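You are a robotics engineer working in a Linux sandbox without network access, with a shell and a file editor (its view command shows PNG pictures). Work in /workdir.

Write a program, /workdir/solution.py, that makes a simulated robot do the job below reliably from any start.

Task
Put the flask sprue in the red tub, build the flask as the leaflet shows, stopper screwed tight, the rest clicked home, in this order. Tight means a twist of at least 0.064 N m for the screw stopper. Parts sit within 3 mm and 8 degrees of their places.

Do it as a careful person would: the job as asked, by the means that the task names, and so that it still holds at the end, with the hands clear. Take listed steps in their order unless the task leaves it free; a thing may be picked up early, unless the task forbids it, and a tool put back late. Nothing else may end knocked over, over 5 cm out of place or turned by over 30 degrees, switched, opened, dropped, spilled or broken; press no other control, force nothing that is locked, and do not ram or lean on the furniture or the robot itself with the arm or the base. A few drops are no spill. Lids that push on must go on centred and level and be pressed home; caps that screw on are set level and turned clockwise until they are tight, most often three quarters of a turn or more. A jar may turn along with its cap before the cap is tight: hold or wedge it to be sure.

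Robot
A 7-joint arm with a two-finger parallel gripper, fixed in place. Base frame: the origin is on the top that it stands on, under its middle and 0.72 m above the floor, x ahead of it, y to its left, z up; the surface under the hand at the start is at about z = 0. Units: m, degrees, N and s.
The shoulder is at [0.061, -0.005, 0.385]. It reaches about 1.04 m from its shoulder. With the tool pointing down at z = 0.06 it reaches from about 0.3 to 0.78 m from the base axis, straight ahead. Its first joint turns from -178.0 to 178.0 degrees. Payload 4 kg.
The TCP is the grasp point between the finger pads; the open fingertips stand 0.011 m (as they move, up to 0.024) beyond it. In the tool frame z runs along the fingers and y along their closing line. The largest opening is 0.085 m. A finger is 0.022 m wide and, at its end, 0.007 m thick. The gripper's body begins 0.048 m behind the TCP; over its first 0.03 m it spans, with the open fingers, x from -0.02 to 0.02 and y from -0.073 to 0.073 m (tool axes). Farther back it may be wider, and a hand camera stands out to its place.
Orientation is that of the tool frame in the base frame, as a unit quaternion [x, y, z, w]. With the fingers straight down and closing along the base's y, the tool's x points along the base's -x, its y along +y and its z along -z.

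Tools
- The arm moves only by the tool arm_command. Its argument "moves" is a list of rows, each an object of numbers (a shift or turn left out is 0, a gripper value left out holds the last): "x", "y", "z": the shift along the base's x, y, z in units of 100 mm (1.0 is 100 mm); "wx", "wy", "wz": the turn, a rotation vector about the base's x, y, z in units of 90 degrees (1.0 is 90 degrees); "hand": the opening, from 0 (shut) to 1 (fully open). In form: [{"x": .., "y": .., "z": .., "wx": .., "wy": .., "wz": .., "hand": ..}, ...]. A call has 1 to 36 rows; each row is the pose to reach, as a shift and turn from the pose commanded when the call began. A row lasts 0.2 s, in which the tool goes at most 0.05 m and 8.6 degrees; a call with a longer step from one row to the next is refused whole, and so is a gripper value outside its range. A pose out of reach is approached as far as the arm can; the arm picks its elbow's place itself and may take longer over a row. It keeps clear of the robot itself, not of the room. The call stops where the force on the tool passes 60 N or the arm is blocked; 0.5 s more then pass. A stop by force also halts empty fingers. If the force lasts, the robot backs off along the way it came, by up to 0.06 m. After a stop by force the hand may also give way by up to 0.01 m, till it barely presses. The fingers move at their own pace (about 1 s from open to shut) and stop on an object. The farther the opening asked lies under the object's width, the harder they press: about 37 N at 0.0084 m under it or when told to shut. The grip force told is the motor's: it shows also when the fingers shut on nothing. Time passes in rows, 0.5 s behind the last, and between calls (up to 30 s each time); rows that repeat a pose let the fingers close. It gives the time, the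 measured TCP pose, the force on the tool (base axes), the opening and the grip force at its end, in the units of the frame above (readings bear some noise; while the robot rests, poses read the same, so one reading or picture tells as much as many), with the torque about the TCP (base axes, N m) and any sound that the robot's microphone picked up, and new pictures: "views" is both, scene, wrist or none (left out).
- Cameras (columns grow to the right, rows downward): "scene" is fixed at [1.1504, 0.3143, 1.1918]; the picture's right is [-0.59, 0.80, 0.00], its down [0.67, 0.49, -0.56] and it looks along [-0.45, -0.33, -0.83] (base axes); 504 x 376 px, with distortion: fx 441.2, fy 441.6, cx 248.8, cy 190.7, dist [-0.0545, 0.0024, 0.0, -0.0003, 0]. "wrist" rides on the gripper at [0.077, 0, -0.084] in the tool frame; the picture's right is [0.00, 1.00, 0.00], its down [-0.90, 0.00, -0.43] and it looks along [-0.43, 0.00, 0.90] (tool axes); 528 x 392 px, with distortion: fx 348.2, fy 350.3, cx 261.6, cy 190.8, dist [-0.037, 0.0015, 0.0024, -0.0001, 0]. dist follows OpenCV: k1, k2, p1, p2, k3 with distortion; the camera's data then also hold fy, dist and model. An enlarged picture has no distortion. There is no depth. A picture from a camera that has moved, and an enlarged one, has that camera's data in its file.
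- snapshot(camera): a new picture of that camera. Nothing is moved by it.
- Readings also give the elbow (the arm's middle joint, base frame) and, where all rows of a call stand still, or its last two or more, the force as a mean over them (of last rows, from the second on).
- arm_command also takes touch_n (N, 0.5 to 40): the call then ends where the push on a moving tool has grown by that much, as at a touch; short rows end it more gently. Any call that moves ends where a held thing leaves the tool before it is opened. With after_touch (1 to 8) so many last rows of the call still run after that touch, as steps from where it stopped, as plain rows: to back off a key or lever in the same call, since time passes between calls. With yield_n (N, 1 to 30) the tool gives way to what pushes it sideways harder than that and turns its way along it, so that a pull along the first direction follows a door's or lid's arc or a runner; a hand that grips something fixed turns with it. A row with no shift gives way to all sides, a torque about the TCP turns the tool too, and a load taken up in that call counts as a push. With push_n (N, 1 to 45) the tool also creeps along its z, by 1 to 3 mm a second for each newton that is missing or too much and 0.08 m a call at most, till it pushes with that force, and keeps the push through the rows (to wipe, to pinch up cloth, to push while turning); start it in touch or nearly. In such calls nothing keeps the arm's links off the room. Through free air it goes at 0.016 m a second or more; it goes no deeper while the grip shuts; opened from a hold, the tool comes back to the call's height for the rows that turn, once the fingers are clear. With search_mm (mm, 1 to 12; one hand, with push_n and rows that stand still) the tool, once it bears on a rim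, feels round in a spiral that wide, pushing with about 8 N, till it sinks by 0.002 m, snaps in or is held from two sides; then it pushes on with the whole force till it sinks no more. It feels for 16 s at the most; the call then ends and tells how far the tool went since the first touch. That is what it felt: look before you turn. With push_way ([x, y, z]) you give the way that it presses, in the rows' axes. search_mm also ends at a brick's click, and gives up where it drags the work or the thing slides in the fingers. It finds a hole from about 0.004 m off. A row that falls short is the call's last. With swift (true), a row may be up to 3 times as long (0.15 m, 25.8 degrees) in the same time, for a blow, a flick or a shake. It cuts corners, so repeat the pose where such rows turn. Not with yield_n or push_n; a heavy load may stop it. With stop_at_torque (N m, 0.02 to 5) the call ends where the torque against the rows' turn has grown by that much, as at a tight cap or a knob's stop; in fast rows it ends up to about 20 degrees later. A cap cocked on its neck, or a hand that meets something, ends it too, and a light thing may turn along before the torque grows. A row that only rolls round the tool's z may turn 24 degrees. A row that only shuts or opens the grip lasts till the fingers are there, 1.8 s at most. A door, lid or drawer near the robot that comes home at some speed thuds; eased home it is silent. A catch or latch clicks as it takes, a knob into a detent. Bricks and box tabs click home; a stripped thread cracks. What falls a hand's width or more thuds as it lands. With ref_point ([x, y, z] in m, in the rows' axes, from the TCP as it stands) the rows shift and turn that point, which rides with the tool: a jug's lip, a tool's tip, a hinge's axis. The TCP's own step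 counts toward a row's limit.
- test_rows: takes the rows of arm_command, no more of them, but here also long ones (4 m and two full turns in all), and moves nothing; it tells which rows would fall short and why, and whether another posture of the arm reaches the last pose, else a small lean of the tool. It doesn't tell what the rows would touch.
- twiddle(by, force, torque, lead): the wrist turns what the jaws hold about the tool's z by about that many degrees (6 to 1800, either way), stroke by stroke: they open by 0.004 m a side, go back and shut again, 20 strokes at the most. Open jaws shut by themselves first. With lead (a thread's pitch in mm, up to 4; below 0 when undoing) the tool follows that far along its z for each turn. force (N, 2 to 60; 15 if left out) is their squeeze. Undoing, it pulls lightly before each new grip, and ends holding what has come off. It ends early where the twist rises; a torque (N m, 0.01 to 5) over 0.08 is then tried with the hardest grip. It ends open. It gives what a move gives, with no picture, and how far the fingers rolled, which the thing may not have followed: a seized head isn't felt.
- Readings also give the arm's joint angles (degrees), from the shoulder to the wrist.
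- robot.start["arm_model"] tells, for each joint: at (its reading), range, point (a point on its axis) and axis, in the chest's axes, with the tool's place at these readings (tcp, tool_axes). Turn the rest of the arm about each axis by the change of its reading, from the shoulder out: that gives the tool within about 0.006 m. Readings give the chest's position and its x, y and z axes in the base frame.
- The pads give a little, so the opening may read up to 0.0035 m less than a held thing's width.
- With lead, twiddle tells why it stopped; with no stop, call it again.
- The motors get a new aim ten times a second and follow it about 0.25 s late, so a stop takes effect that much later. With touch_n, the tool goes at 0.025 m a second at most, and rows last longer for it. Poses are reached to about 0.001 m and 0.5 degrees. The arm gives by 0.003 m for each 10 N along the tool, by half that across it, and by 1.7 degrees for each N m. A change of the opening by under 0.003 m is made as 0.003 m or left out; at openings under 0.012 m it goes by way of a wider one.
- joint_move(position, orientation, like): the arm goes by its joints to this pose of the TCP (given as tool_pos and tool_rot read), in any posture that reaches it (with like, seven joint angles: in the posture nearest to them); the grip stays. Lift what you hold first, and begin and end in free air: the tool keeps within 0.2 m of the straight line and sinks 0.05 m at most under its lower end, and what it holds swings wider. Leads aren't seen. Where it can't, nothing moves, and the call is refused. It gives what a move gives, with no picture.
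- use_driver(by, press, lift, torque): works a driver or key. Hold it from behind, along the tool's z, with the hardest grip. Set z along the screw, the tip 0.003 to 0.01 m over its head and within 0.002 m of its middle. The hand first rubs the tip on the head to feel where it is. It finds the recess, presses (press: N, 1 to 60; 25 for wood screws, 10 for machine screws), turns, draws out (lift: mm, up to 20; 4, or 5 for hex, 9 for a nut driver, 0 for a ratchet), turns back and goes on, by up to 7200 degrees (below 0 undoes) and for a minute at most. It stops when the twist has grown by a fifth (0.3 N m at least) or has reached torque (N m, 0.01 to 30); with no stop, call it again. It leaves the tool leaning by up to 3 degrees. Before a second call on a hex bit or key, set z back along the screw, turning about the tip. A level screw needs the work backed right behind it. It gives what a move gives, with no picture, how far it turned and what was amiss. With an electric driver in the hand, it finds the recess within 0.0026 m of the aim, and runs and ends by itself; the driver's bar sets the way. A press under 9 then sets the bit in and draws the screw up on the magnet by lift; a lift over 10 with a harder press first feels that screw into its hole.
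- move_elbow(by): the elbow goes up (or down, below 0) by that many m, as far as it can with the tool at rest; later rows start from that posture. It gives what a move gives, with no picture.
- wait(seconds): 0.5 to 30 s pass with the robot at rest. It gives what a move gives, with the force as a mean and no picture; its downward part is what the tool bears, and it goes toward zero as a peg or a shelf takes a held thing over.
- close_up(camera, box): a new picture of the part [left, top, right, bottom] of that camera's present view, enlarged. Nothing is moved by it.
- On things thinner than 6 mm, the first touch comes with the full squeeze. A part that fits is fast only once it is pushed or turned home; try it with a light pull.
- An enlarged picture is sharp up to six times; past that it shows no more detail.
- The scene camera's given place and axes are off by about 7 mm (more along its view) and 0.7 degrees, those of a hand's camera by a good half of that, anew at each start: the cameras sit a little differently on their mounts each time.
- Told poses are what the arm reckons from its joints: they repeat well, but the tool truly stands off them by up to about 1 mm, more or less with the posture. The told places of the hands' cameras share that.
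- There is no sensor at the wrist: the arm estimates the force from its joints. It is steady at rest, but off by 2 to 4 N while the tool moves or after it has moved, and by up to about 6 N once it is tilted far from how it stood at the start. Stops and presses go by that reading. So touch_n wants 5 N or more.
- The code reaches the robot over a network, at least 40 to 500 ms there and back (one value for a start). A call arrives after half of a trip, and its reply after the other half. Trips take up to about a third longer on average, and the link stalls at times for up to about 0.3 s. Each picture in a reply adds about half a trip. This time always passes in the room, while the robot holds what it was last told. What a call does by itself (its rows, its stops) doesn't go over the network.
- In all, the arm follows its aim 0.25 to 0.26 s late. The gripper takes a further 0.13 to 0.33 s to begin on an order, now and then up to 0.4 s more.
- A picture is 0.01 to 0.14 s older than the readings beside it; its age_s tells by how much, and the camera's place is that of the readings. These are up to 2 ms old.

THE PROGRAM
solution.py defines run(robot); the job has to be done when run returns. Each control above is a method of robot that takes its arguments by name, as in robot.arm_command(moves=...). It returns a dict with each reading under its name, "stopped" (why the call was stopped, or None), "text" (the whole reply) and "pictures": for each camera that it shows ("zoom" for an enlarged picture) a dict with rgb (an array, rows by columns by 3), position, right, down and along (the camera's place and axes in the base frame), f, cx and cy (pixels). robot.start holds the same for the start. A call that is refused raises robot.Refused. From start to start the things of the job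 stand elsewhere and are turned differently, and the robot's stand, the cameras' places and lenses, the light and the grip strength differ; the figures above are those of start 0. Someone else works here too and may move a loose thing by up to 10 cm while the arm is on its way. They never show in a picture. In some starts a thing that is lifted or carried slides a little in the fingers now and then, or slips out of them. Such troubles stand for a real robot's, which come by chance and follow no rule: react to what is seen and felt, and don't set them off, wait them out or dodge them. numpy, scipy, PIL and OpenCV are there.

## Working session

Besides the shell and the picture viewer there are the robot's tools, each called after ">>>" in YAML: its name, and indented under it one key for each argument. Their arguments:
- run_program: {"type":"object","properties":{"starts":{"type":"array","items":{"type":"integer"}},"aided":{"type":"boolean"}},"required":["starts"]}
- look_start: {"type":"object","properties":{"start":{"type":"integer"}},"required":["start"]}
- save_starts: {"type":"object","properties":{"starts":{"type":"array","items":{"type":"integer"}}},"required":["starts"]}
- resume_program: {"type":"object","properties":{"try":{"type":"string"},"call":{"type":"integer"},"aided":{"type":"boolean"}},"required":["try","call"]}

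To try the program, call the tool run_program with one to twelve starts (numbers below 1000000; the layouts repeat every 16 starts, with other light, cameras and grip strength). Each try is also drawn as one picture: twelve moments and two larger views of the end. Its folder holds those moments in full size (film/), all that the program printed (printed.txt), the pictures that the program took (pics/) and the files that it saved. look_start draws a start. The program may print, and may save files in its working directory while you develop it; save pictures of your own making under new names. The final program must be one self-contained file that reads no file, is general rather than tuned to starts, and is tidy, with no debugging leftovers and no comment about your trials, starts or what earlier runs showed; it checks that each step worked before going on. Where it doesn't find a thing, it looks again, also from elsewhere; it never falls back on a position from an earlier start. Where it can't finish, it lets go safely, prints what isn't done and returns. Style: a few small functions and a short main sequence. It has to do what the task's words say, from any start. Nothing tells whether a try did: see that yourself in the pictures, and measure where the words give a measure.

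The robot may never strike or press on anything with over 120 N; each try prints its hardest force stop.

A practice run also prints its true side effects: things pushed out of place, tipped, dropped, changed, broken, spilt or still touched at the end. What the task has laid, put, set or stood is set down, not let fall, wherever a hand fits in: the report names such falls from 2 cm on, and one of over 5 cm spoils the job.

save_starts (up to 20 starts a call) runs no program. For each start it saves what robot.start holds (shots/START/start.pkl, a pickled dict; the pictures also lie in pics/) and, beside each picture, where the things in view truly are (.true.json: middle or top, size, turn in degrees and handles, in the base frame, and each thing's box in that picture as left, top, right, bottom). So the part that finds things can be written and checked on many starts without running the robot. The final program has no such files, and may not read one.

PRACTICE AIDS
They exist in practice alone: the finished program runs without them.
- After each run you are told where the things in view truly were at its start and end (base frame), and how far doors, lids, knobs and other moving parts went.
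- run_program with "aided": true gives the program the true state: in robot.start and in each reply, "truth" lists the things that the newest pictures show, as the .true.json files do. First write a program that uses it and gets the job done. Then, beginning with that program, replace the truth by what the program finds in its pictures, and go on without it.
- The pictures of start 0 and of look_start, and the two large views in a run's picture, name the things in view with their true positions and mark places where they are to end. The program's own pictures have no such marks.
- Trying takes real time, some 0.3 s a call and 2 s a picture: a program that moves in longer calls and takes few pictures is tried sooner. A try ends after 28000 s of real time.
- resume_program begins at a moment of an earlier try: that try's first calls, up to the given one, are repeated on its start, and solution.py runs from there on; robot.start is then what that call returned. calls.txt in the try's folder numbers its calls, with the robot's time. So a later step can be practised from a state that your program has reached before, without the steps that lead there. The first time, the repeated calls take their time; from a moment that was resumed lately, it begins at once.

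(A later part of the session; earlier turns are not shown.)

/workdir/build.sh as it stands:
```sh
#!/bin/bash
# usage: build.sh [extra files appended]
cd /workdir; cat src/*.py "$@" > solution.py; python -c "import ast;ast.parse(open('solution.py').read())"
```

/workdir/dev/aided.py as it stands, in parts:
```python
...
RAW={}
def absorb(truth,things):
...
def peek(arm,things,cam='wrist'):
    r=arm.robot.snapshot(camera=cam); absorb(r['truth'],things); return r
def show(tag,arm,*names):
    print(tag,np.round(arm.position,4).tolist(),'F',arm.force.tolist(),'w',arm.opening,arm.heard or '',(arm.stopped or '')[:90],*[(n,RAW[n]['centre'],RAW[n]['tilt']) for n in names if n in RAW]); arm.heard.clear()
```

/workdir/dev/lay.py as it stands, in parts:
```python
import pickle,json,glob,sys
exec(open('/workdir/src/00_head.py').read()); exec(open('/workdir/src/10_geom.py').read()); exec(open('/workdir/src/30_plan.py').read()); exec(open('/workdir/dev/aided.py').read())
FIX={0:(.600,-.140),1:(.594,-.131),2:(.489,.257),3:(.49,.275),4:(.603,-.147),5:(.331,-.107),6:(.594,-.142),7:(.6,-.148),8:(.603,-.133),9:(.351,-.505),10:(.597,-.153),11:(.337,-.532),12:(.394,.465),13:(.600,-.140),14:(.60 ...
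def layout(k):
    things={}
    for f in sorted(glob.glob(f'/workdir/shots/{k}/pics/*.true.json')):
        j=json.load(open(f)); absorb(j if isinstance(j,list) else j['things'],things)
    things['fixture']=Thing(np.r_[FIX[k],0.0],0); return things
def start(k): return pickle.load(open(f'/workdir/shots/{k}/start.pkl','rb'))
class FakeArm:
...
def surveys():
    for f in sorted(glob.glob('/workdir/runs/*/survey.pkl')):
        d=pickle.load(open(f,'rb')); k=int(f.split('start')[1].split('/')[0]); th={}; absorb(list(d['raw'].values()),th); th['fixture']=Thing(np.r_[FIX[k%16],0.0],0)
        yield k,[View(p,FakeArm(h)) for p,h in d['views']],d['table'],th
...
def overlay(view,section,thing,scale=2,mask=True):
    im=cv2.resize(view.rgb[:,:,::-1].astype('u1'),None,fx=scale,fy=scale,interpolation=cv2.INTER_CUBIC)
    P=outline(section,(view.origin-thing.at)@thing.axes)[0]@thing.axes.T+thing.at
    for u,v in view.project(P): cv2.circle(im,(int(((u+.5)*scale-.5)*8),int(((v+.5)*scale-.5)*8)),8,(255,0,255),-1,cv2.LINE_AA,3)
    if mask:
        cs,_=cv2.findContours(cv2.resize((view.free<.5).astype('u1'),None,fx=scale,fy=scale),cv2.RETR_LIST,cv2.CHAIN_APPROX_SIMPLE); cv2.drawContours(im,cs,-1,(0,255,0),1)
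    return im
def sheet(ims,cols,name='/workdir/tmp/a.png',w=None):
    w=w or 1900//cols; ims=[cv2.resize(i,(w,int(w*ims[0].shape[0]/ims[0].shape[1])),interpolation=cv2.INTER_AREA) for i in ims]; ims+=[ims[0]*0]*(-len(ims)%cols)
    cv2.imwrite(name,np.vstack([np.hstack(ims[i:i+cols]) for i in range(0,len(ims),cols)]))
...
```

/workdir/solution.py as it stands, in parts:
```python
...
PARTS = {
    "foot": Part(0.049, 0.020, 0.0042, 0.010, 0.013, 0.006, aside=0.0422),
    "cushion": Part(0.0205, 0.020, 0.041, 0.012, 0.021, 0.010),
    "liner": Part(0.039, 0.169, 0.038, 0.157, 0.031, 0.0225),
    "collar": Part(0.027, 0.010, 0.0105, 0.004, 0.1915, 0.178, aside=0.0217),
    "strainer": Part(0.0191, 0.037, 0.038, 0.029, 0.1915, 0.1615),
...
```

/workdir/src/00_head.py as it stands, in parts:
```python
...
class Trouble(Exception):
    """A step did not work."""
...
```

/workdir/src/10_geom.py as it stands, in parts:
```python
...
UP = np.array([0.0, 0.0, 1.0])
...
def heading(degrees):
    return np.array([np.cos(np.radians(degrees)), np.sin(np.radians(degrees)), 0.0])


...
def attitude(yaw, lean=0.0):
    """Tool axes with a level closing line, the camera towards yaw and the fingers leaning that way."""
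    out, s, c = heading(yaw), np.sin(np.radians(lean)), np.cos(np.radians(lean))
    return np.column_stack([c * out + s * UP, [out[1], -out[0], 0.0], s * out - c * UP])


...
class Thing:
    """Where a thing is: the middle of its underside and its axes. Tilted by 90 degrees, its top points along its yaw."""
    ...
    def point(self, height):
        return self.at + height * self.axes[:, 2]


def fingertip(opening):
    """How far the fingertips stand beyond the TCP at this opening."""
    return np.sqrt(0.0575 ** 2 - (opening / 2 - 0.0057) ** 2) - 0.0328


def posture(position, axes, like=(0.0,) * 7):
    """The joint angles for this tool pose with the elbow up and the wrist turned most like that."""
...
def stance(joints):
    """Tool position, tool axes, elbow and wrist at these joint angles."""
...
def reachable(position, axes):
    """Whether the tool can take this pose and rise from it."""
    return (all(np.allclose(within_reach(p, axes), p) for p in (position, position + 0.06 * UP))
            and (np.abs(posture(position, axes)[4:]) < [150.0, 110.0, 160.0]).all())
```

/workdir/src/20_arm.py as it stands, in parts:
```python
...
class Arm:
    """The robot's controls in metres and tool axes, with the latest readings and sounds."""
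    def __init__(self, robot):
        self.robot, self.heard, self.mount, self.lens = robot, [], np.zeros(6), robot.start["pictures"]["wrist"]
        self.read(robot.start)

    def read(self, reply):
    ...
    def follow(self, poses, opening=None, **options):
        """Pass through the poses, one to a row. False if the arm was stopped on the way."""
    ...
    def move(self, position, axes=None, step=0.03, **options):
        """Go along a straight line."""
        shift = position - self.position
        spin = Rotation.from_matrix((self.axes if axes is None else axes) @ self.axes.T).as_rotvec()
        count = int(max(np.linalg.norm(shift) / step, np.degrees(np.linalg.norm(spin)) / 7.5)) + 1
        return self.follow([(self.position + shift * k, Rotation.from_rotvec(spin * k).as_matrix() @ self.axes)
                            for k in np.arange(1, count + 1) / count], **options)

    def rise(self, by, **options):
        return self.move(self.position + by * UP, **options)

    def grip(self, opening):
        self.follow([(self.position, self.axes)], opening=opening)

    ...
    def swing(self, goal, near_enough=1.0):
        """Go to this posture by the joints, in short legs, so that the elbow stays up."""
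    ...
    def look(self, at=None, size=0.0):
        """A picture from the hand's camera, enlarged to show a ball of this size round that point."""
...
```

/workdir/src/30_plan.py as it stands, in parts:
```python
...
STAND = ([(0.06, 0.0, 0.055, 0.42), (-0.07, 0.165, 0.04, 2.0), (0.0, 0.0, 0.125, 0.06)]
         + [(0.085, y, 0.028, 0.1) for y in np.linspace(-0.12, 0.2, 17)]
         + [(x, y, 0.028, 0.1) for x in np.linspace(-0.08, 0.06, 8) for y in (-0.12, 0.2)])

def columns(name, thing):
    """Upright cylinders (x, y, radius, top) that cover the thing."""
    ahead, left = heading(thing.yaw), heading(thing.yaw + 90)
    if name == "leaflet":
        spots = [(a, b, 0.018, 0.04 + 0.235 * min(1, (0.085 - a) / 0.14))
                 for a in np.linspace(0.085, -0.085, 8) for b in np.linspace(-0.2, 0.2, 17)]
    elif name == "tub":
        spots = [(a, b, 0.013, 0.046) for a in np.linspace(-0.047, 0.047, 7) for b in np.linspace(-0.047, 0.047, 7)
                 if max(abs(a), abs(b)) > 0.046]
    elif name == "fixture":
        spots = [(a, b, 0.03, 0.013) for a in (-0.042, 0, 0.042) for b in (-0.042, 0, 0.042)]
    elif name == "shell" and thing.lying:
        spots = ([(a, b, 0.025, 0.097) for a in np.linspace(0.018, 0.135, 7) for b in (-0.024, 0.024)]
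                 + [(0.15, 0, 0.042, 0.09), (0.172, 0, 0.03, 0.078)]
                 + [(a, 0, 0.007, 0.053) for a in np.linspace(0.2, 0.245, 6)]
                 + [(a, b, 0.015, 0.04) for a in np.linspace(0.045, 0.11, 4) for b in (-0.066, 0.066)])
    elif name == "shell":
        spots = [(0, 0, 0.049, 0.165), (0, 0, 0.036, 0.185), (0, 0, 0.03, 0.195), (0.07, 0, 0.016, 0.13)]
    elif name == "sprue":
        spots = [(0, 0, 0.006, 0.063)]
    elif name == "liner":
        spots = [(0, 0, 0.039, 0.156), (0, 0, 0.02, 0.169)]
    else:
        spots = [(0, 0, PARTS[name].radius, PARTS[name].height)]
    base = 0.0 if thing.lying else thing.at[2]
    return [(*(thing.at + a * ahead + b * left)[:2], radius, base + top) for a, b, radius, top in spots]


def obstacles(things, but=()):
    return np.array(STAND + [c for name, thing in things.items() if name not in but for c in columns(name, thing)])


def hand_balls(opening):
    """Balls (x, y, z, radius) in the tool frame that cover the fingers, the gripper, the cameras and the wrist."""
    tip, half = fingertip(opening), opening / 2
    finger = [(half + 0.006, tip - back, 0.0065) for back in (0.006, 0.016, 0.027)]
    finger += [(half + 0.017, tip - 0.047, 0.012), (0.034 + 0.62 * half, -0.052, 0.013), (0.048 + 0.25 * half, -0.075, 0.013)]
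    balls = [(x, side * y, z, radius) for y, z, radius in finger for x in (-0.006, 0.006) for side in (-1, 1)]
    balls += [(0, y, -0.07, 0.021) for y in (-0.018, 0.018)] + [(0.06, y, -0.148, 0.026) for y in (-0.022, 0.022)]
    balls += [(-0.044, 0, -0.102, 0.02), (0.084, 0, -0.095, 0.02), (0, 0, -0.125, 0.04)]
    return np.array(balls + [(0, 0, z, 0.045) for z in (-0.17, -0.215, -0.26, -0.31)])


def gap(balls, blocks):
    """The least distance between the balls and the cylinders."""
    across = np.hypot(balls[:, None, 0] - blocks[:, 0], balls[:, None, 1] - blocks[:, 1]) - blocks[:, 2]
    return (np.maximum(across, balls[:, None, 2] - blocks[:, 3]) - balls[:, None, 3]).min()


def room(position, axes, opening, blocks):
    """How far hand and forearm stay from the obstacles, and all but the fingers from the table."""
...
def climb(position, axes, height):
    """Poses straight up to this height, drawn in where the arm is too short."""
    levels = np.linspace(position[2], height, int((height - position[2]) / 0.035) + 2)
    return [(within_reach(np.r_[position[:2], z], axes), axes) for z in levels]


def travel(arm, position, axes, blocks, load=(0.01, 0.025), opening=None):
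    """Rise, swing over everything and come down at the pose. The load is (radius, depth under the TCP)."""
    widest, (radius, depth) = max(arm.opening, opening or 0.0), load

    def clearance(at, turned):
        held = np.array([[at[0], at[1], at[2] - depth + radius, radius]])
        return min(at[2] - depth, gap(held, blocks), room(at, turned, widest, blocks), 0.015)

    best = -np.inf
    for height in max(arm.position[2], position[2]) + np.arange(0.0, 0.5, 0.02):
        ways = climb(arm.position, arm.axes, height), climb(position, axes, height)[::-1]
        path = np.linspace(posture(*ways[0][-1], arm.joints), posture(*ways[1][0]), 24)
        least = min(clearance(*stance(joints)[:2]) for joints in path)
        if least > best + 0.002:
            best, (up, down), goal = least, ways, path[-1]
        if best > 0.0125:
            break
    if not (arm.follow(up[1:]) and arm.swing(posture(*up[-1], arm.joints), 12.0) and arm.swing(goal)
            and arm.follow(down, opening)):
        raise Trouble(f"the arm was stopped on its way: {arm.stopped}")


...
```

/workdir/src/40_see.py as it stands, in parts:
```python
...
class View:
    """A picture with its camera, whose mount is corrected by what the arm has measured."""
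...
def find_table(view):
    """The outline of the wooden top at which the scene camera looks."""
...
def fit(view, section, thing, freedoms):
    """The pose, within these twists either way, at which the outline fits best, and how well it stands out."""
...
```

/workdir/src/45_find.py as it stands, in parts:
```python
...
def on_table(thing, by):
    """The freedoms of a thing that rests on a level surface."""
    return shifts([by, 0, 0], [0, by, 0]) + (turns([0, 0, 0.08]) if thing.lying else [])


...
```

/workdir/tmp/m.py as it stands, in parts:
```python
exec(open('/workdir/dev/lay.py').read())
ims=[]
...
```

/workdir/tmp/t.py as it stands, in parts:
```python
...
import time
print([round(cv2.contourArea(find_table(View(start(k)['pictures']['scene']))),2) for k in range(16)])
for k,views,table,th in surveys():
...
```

```bash
cd /workdir && sed -n '/^def run/,$p' runs/034*/solution.py; echo -----; sed -n '/^def run/,$p' runs/016*/solution.py; echo ----; sed -n '/^def run/,$p' runs/025*/solution.py; tail -12 runs/025*/printed.txt | cut -c1-400
```

```text
def run(robot):
    arm=Arm(robot); things,c=state(arm)
    for n,z in (('gasket',.199),('stopper',.2005),('spring',.211)): things[n].at=c+z*UP
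    look(arm,things,None); c=things['spring'].at*[1,1,0]; print(c,RAW['stopper'])
    PARTS['button'].entry=0.231; PARTS['inner cup'].entry=0.238
    lower(arm,things,'button',c,0.0,(6,12,20,30))
    lower(arm,things,'inner cup',c,0.0,(6,12,20,30))
    lower(arm,things,'cup',c,0.0,(6,12,20,30))
-----
def run(robot):
    a=Arm(robot); T=truth(robot.start); s=T['flask sprue']; c=np.array(s['centre']); hy=s['yaw']; u=heading(hy)
    L=25
    R=attitude(hy,L) if abs(wrap(hy-bearing(c-SHOULDER)))<90 else attitude(hy+180,-L)
    rim=np.r_[c[:2],0.195]+0.019*u; face=np.cos(np.radians(L))*u+np.sin(np.radians(L))*UP
    p=rim-0.006*face-R[:,2]*0.0244
    a.jump(p+[0,0,0.12],R); a.go(p+[0,0,0.08],R,hand=0.016); a.go(p+[0,0,0.008],R,step=0.02); show('over',a.go(p+[0,0,0.008],R,views='wrist'),'flask sprue','small flask shell'); print(p)
    show('touch',a.by([0,0,-0.02],step=0.002,touch_n=10,views='wrist'),'flask sprue','small flask shell')
    show('push',a.by([0,0,-0.003],step=0.002))
    show('close',a.go(hand=0,views='wrist'),'flask sprue','small flask shell')
    side=np.cross(UP,u)
    for i in range(8):
        rv=side*1.5; Rm=Rotation.from_rotvec(rv,degrees=True).as_matrix(); d=rim+Rm@(a.p-rim)-a.p
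        r=a.by(d,rv,turn=1,step=0.002,views='wrist'); show('bend',r,'flask sprue','small flask shell'); print('   ',r['torque'])
        if 'pop' in r['text']: break
    show('out',a.by([0,0,0.03],step=0.005,views='wrist'),'flask sprue','small flask shell')
----
def run(robot):
    arm=Arm(robot); things,c=state(arm); look(arm,things,0); yaws()
    for i in range(8):
        arm.read(robot.twiddle(by=90,force=15,torque=0.075,lead=3)); extra(arm); tell('tw',arm,things,'stopper'); yaws()
    ['torque: [0.12, 0.17, 0.11]', 'fingers rolled: 90.0', 'strokes: 2']
tw [0.5988, -0.14, 0.2348] F [0.8, -0.4, -0.4] w 0.0608   ('stopper', [0.599, -0.14, 0.215], 0)
      yaw [('stopper', -150.0), ('shell', 179.0), ('foot', 54.0), ('gasket', 74.0)]
    ['torque: [-0.02, 0.29, 0.06]', 'fingers rolled: 90.0', 'strokes: 2']
tw [0.5992, -0.1403, 0.2338] F [1.4, 1.4, -0.7] w 0.0608   ('stopper', [0.599, -0.14, 0.214], 0)
      yaw [('stopper', 120.0), ('shell', 179.0), ('foot', 53.0), ('gasket', 74.0)]
    ['torque: [-0.09, 0.24, 0.11]', 'fingers rolled: 90.0', 'strokes: 2']
tw [0.5983, -0.1401, 0.2339] F [1.7, 0.9, -0.3] w 0.0608   ('stopper', [0.6, -0.14, 0.213], 0)
      yaw [('stopper', 30.0), ('shell', 179.0), ('foot', 53.0), ('gasket', 74.0)]
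    ['torque: [0.02, 0.2, 0.12]', 'fingers rolled: 52.0', 'strokes: 3', 'stopped: the twist at the wrist rose to the torque asked for']
tw [0.5984, -0.1404, 0.2334] F [1.5, -0.4, -0.2] w 0.0608  the twist at the wrist rose to the torque asked for ('stopper', [0.6, -0.141, 0.213], 0)
      yaw [('stopper', -62.0), ('shell', 165.0), ('foot', 39.0), ('gasket', 60.0)]
```

View /workdir/tmp/leaf.png

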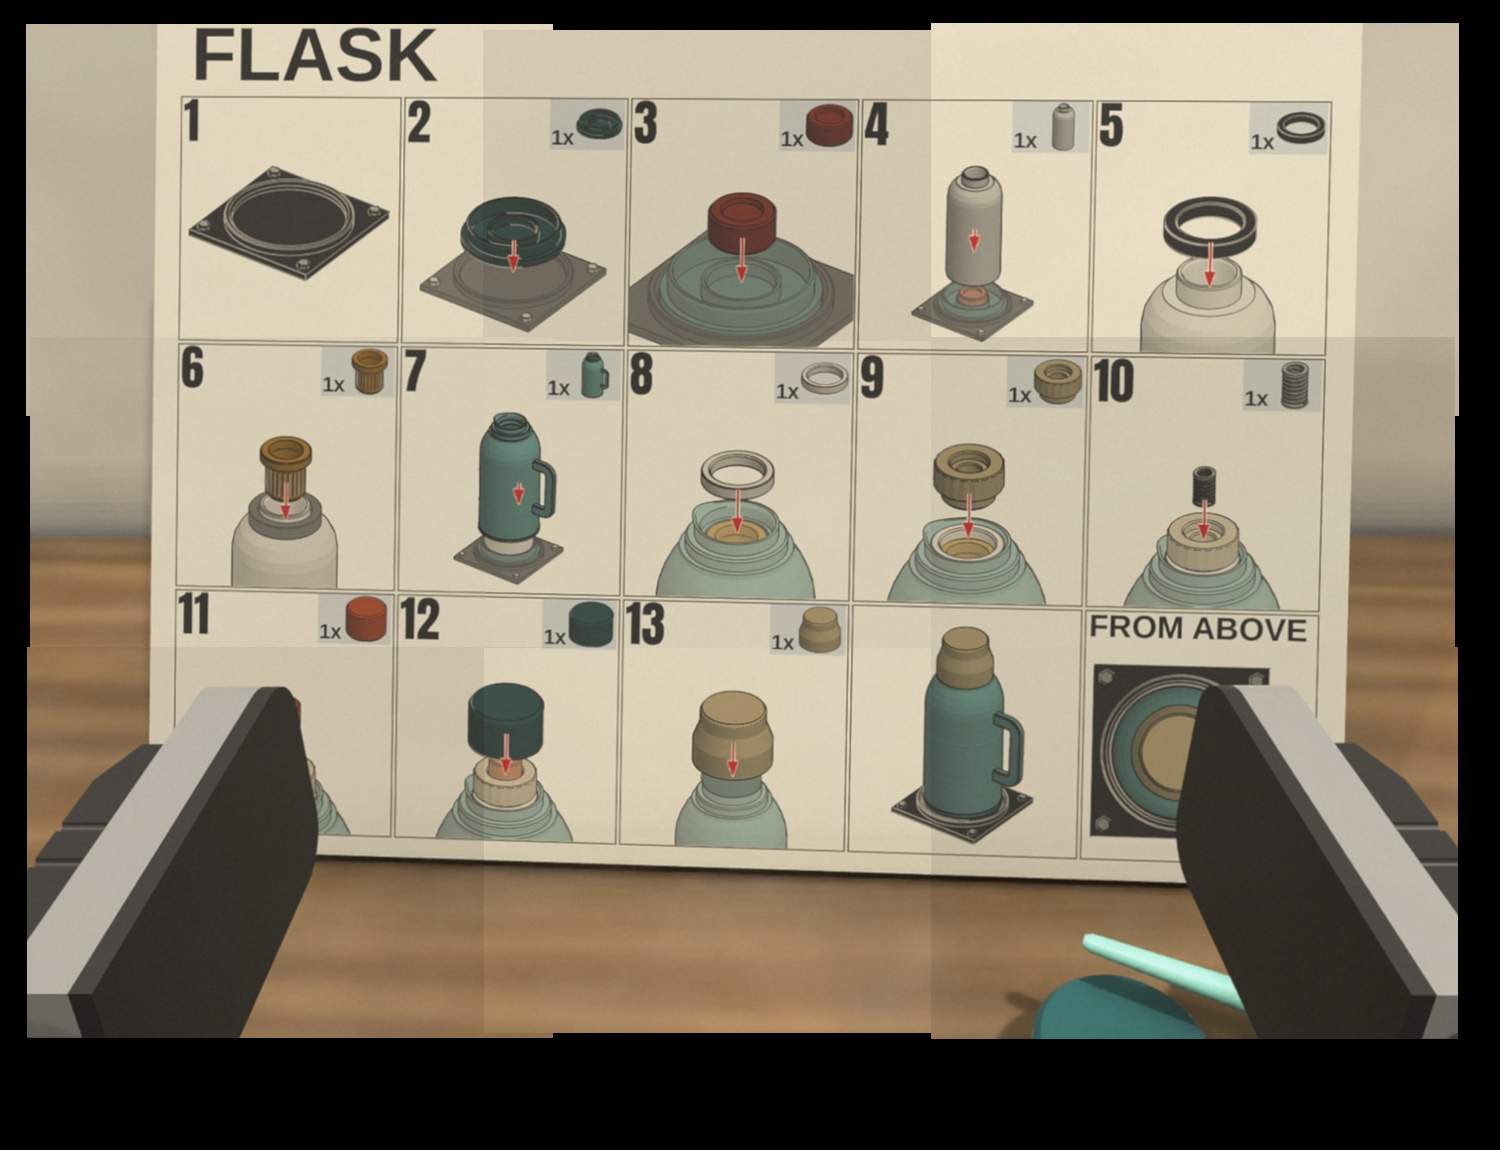

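```bash
cd /workdir && cat > tmp/lay_all.py <<'E'
exec(open('/workdir/dev/lay.py').read())
import matplotlib
matplotlib.use('Agg')
import matplotlib.pyplot as plt
fig,ax=plt.subplots(4,4,figsize=(20,20))
S={k%16:(th,tb) for k,_,tb,th in surveys()}
for k in range(16):
    th=layout(k); 
    if k in S: th.update(S[k][0])
    a=ax[k//4,k%4]
    tb=find_table(View(start(k)['pictures']['scene']))[:,0]
    a.fill(tb[:,0],tb[:,1],color='wheat')
    for c in STAND: a.add_patch(plt.Circle(c[:2],c[2],color='gray'))
    for n,t in th.items():
        if n=='sprue': continue
        for c in columns(n,t): a.add_patch(plt.Circle(c[:2],c[2],color={'leaflet':'w','tub':'r','fixture':'k','shell':'c'}.get(n,'b'),alpha=.6))
        a.text(t.at[0],t.at[1],n,fontsize=10,color='g')
    for r in (.32,.66): a.add_patch(plt.Circle((.06,0),r,fill=False))
    a.set_xlim(-.3,1.2); a.set_ylim(-.95,.95 if k in(2,3,12,14) else .55); a.set_aspect('equal'); a.set_title(str(k)+' n=%d'%len(th))
plt.tight_layout(); plt.savefig('/workdir/tmp/a.png',dpi=95)
E
python tmp/lay_all.py
```

```text
Traceback (most recent call last):
  File "/workdir/tmp/lay_all.py", line 2, in <module>
    import matplotlib
ModuleNotFoundError: No module named 'matplotlib'
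```

```bash
cd /workdir && cat >> dev/lay.py <<'E'
def plan_view(th,table=None,title='',extra=(),S=420):
    im=np.full((int(1.9*S),int(1.5*S),3),255,np.uint8); px=lambda p:(int((p[0]+.3)*S),int((.95-p[1])*S))
    if table is not None: cv2.fillPoly(im,[np.array([px(p) for p in table.reshape(-1,2)])],(179,222,245))
    for c in STAND: cv2.circle(im,px(c),int(c[2]*S),(150,150,150),-1)
    for n,t in th.items():
        if n=='sprue': continue
        for c in columns(n,t): cv2.circle(im,px(c),max(1,int(c[2]*S)),{'leaflet':(220,220,220),'tub':(0,0,255),'fixture':(0,0,0),'shell':(200,200,0)}.get(n,(255,80,80)),-1)
    for n,t in th.items(): cv2.putText(im,n,px(t.at),0,.4,(0,110,0),1,cv2.LINE_AA)
    for r in (.32,.66): cv2.circle(im,px((.06,0)),int(r*S),(100,100,100),1)
    for p in extra: cv2.circle(im,px(p),3,(255,0,255),-1)
    cv2.putText(im,title,(10,30),0,1,(0,0,0),2); return im
E
cat > tmp/lay_all.py <<'E'
exec(open('/workdir/dev/lay.py').read())
S={k%16:(th,tb) for k,_,tb,th in surveys()}
ims=[]
for k in range(16):
    th=layout(k); 
    if k in S: th.update(S[k][0])
    ims.append(plan_view(th,find_table(View(start(k)['pictures']['scene'])),str(k)+' n=%d'%len(th)))
sheet(ims[:8],4,'/workdir/tmp/a.png'); sheet(ims[8:],4,'/workdir/tmp/b.png')
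E
python tmp/lay_all.py
```

```text
(no output)
```

View /workdir/tmp/a.png

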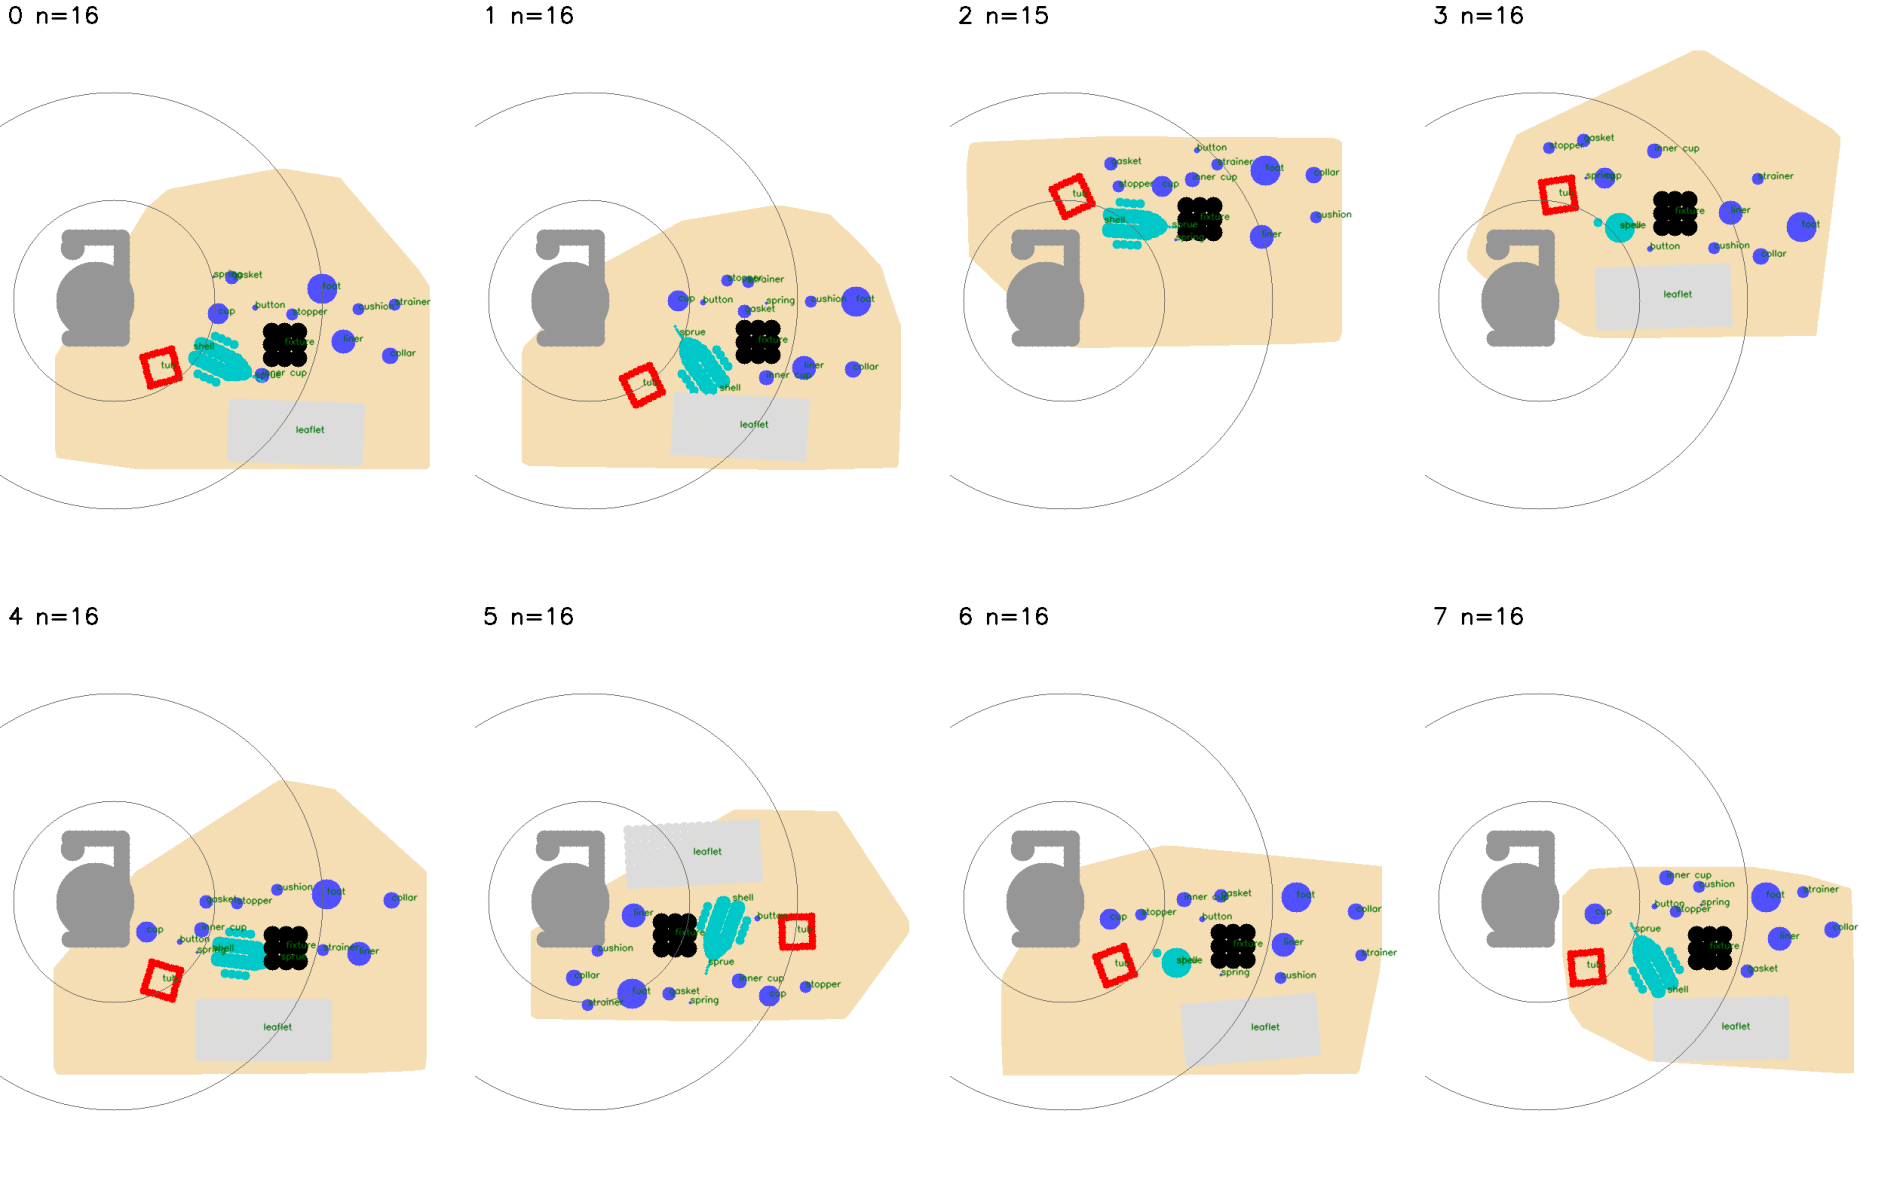

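View /workdir/tmp/b.png

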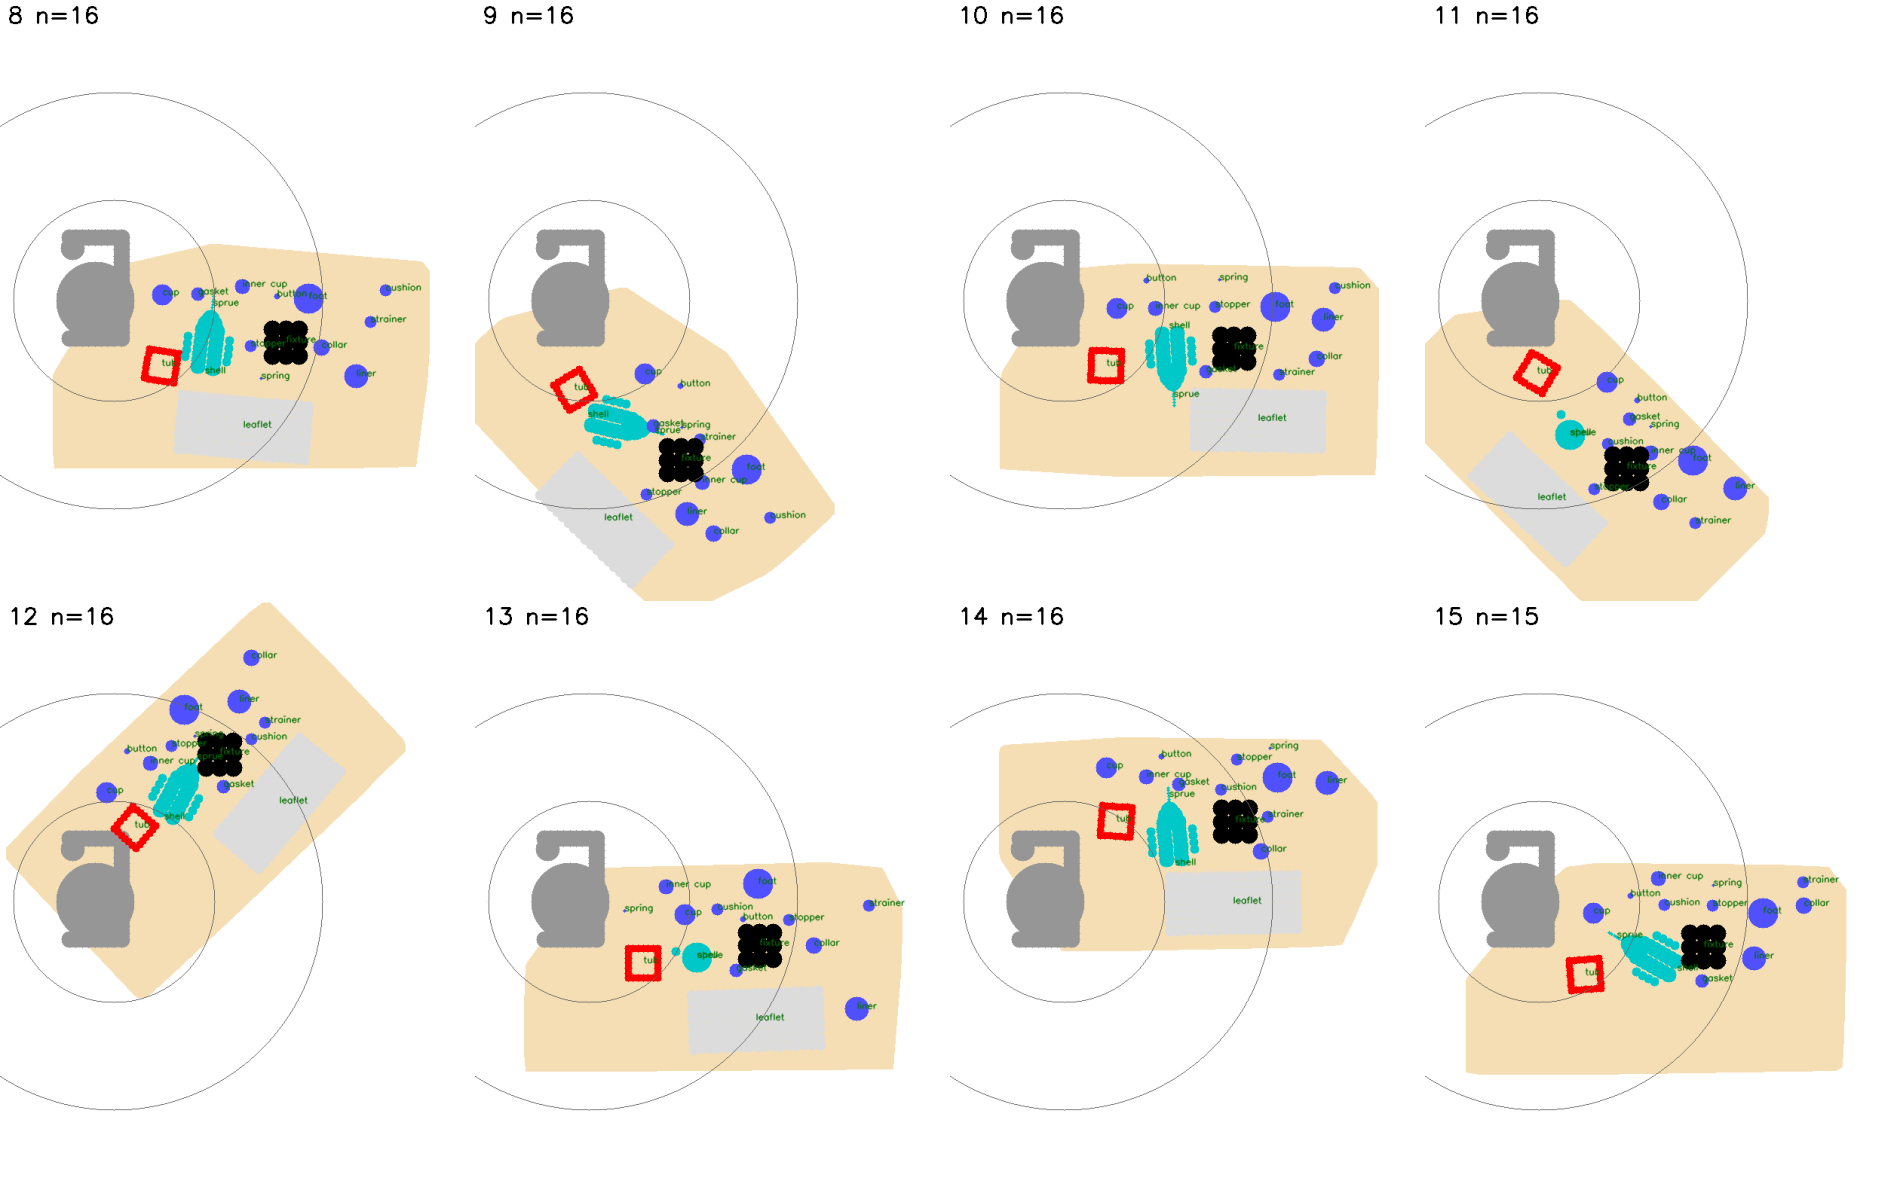

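```bash
cd /workdir
python - <<'E'
import re
s=open('src/30_plan.py').read()
a=s.index('def columns'); b=s.index('def hand_balls')
s=s[:a]+'''def columns(name, thing):
    """Upright cylinders (x, y, radius, top) that cover the thing; with the leaflet, the wall behind it too."""
    if name == "leaflet":
        spots = [(-0.012 - back, b, 0.018, 0.04 + 0.235 * min(1, back / 0.14))
                 for back in np.linspace(0, 0.17, 8) for b in np.linspace(-0.2, 0.2, 17)]
        spots += [(-0.24, b, 0.04, 2.0) for b in np.linspace(-0.7, 0.7, 29)]
    elif name == "tub":
        spots = [(a, b, 0.013, 0.046) for a in np.linspace(-0.047, 0.047, 7) for b in np.linspace(-0.047, 0.047, 7)]
    elif name == "fixture":
        spots = [(a, b, 0.018, 0.013) for a in np.linspace(-0.052, 0.052, 5) for b in np.linspace(-0.052, 0.052, 5)]
    elif name == "shell" and thing.lying:
        spots = ([(a, b, 0.025, 0.097) for a in np.linspace(0.018, 0.135, 7) for b in (-0.024, 0.024)]
                 + [(0.15, 0, 0.042, 0.09), (0.172, 0, 0.03, 0.078)]
                 + [(a, 0, 0.007, 0.053) for a in np.linspace(0.2, 0.245, 6)]
                 + [(a, b, 0.015, 0.04) for a in np.linspace(0.045, 0.11, 4) for b in (-0.066, 0.066)])
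    elif thing.lying:
        part = PARTS[name]
        spots = [(a, 0, part.radius, 2 * part.radius) for a in np.linspace(0.1, 0.9, 5) * part.height]
    elif name == "shell":
        spots = [(0, 0, 0.049, 0.165), (0, 0, 0.036, 0.185), (0, 0, 0.03, 0.195), (0, 0, 0.006, 0.248), (0.07, 0, 0.016, 0.13)]
    elif name == "liner":
        spots = [(0, 0, 0.039, 0.156), (0, 0, 0.02, 0.169)]
    else:
        spots = [(0, 0, PARTS[name].radius, PARTS[name].height)]
    ahead, left, base = heading(thing.yaw), heading(thing.yaw + 90), 0.0 if thing.lying else thing.at[2]
    return [(*(thing.at + a * ahead + b * left)[:2], radius, base + top) for a, b, radius, top in spots]


def obstacles(things, but=()):
    return np.array(STAND + [c for name, thing in things.items() if name not in but for c in columns(name, thing)])


'''+s[b:]
a=s.index('def travel')
s=s[:a]+'''def travel(arm, position, axes, blocks, opening=None):
    """Rise, swing over everything and come down at the pose."""
    widest, load = max(arm.opening, opening or 0.0), load_balls(arm.held)

    def clearance(at, turned):
        balls = np.c_[at + load[:, :3] @ turned.T, load[:, 3]]
        return min((balls[:, 2] - balls[:, 3]).min(), gap(balls, blocks), room(at, turned, widest, blocks), 0.02)

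    best = -np.inf
    for height in max(arm.position[2], position[2]) + np.arange(0.0, 0.5, 0.02):
        ways = climb(arm.position, arm.axes, height), climb(position, axes, height)[::-1]
        path = np.linspace(posture(*ways[0][-1], arm.joints), posture(*ways[1][0]), 24)
        least = min(clearance(*stance(joints)[:2]) for joints in path)
        if least > best + 0.002:
            best, (up, down), goal = least, ways, path[-1]
        if best > 0.0175:
            break
    if not (arm.follow(up[1:]) and arm.swing(posture(*up[-1], arm.joints), 12.0) and arm.swing(goal)
            and arm.follow(down, opening)):
        raise Trouble(f"the arm was stopped on its way: {arm.stopped}")


def load_balls(held):
    """Balls in the tool frame that cover what the hand holds."""
    if held is None:
        return np.array([[0.0, 0.0, 0.01, 0.015]])
    part = PARTS[held.name]
    balls = [(*held.point(height), part.radius) for height in np.linspace(part.radius, max(part.radius, part.tip), 4)]
    return np.array(balls + ([(*held.point(0.09), 0.085)] if held.name == "shell" else []))


def grip_pose(part, thing, yaw, lean):
    """Where the tool stands when it holds the part. Yaw and lean count in the part's own axes."""
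    axes, side = attitude(yaw, lean), 1.0 if lean >= 0 else -1.0
    beyond = np.interp(abs(lean), [0, 45, 65, 85], [-0.011, -0.001, 0.004, 0.014])
    corner = part.tip * UP + side * beyond * heading(yaw)
    position = corner + axes @ [side * 0.011, part.aside, -fingertip(part.width)]
    return thing.at + thing.axes @ position, thing.axes @ axes
'''
open('src/30_plan.py','w').write(s)
s=open('src/20_arm.py').read()
s=s.replace('''        self.read(robot.start)
''','''        self.held = None
        self.read(robot.start)
''')
open('src/20_arm.py','w').write(s)
E
cat > tmp/e1.py <<'E'
def run(robot):
    arm=Arm(robot); things={}; absorb(robot.start['truth'],things); part=PARTS['shell']; sh=things['shell']; print(RAW['shell'])
    things.pop('sprue',None); things.pop('leaflet',None)
    L=LEAN
    p,R=grip_pose(part,sh,0,L)
    if not reachable(p,R): p,R=grip_pose(part,sh,180,-L); yl=(180,-L)
    else: yl=(0,L)
    print(yl,p,posture(p,R).round())
    travel(arm,p+0.06*UP,R,obstacles(things),opening=0.066)
    v=arm.look(sh.point(part.tip),0.137); sh2,sharp=fit(v,part.section,sh,on_table(sh,0.008)); print(sh.point(.185),sh2.point(.185),sh.yaw,sh2.yaw,sharp)
    pickle.dump((v.picture,(arm.position,arm.axes,arm.opening),sh2.at,sh2.axes),open('hover.pkl','wb'))
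    p,R=grip_pose(part,sh2,*yl)
    arm.move(p+0.04*UP,R); arm.move(p+0.04*UP,R); arm.move(p,R,step=0.005,touch_n=8); peek(arm,things); show('down',arm,'shell'); print(p)
    arm.grip(0.04); peek(arm,things); show('grip',arm,'shell')
    for d in (0.01,0.02,0.03,0.1):
        arm.rise(d,step=0.008); peek(arm,things); show('up',arm,'shell')
    arm.read(robot.wait(seconds=3)); peek(arm,things); show('wait',arm,'shell'); peek(arm,things,'scene')
    v=arm.look(); pickle.dump((v.picture,(arm.position,arm.axes,arm.opening),sh2.at+0.16*UP,sh2.axes),open('held.pkl','wb'))
import pickle
LEAN=80
E
./build.sh dev/aided.py tmp/e1.py
```

```text
(no output)
```

>>> run_program:
  starts: [8]
  aided: true

```text
start 8: the program ran to its end; ended at 32 s after 22 calls; force stops 0; side effects: fl shell is still touched; picture: runs/037_start8/film.png
truly, at the start (base frame, m): flask sprue middle [0.372, -0.015, 0.048], turned 173.0 degrees; red tub top [0.21, -0.207, 0.004], turned 170.0 degrees; flask foot middle [0.675, 0.005, 0.01], turned -110.0 degrees; liner cushion middle [0.919, 0.032, 0.01], turned 76.0 degrees; steel liner middle [0.824, -0.24, 0.085], turned 97.0 degrees; rubber collar middle [0.716, -0.149, 0.005], turned 172.0 degrees; tea strainer middle [0.871, -0.069, 0.019], turned -48.0 degrees; stopper spring middle [0.524, -0.246, 0.01], turned 150.0 degrees; inner cup middle [0.465, 0.045, 0.015], turned -166.0 degrees; small flask shell middle [0.342, -0.131, 0.04], turned 173.0 degrees; neck gasket middle [0.325, 0.021, 0.004], turned 134.0 degrees; screw stopper middle [0.492, -0.143, 0.013], turned 103.0 degrees; pouring button middle [0.576, 0.012, 0.008], turned -115.0 degrees; flask cup middle [0.213, 0.018, 0.026], turned -19.0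 degrees; leaflet middle [0.469, -0.402, 0.133], turned 175.0 degrees; red tub middle [0.21, -0.207, 0.023], turned 170.0 degrees
truly, at the end (base frame, m): flask sprue middle [0.374, -0.019, 0.208], turned 176.0 degrees; red tub top [0.21, -0.207, 0.004], turned 170.0 degrees; flask foot middle [0.675, 0.005, 0.01], turned -110.0 degrees; liner cushion middle [0.919, 0.032, 0.01], turned 76.0 degrees; steel liner middle [0.824, -0.24, 0.085], turned 97.0 degrees; rubber collar middle [0.716, -0.149, 0.005], turned 172.0 degrees; tea strainer middle [0.871, -0.069, 0.019], turned -48.0 degrees; stopper spring middle [0.524, -0.246, 0.01], turned 150.0 degrees; inner cup middle [0.465, 0.045, 0.015], turned -166.0 degrees; small flask shell middle [0.351, -0.137, 0.199], turned 176.0 degrees; neck gasket middle [0.325, 0.021, 0.004], turned 134.0 degrees; screw stopper middle [0.492, -0.143, 0.013], turned 103.0 degrees; pouring button middle [0.576, 0.012, 0.008], turned -115.0 degrees; flask cup middle [0.213, 0.018, 0.026], turned -19.0 degrees; red tub middle [0.21, -0.207, 0.023], turned 170.0 degrees; leaflet middle [0.469, -0.402, 0.133], turned 175.0 degrees
{'name': 'small flask shell', 'centre': [0.342, -0.131, 0.04], 'size': [0.132, 0.097, 0.195], 'yaw': 173.0, 'tilt': 90, 'foot_top_z': [-0.035, 0.114]}
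(0, 80) [ 0.36981457 -0.03165392  0.05536052] [  4.  47.   0. 131.  68.  11.  11.]
[ 0.36804803 -0.04604119  0.048     ] [ 0.37099863 -0.04729874  0.048     ] 83.0 83.89381416040408 0.06497238716752585
down [0.3721, -0.0332, 0.0556] F [-0.4, -0.3, 1.8] w 0.0665   ('shell', [0.342, -0.131, 0.04], 90)
[ 0.37254052 -0.03288567  0.05536052]
grip [0.372, -0.0332, 0.0557] F [-1.8, 1.1, 1.9] w 0.0565   ('shell', [0.351, -0.137, 0.04], 90)
up [0.372, -0.0325, 0.0661] F [0.5, 0.1, -1.9] w 0.0508   ('shell', [0.35, -0.136, 0.049], 90)
up [0.372, -0.0324, 0.0858] F [0.7, -0.5, -2.1] w 0.0508   ('shell', [0.351, -0.136, 0.069], 90)
up [0.3716, -0.033, 0.1162] F [-0.9, -0.1, -1.8] w 0.0508   ('shell', [0.35, -0.136, 0.099], 90)
up [0.3727, -0.0331, 0.216] F [0.9, -2.0, -1.7] w 0.0508   ('shell', [0.351, -0.137, 0.199], 90)
wait [0.3726, -0.0331, 0.2156] F [0.8, -2.5, -1.6] w 0.0508   ('shell', [0.351, -0.137, 0.199], 90)
```

```bash
cd /workdir && cat > tmp/t.py <<'E'
exec(open('/workdir/dev/lay.py').read())
ims=[]
for f in ('hover','held'):
    pic,h,at,ax=pickle.load(open(f'/workdir/runs/037_start8/{f}.pkl','rb'))
    v=View(pic,FakeArm(h)); th=Thing(at,axes=ax)
    ims+=[cv2.resize(v.rgb[:,:,::-1].astype('u1'),None,fx=2,fy=2,interpolation=cv2.INTER_CUBIC),overlay(v,PARTS['shell'].section,th)]
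sheet(ims,2)
E
python tmp/t.py
```

```text
(no output)
```

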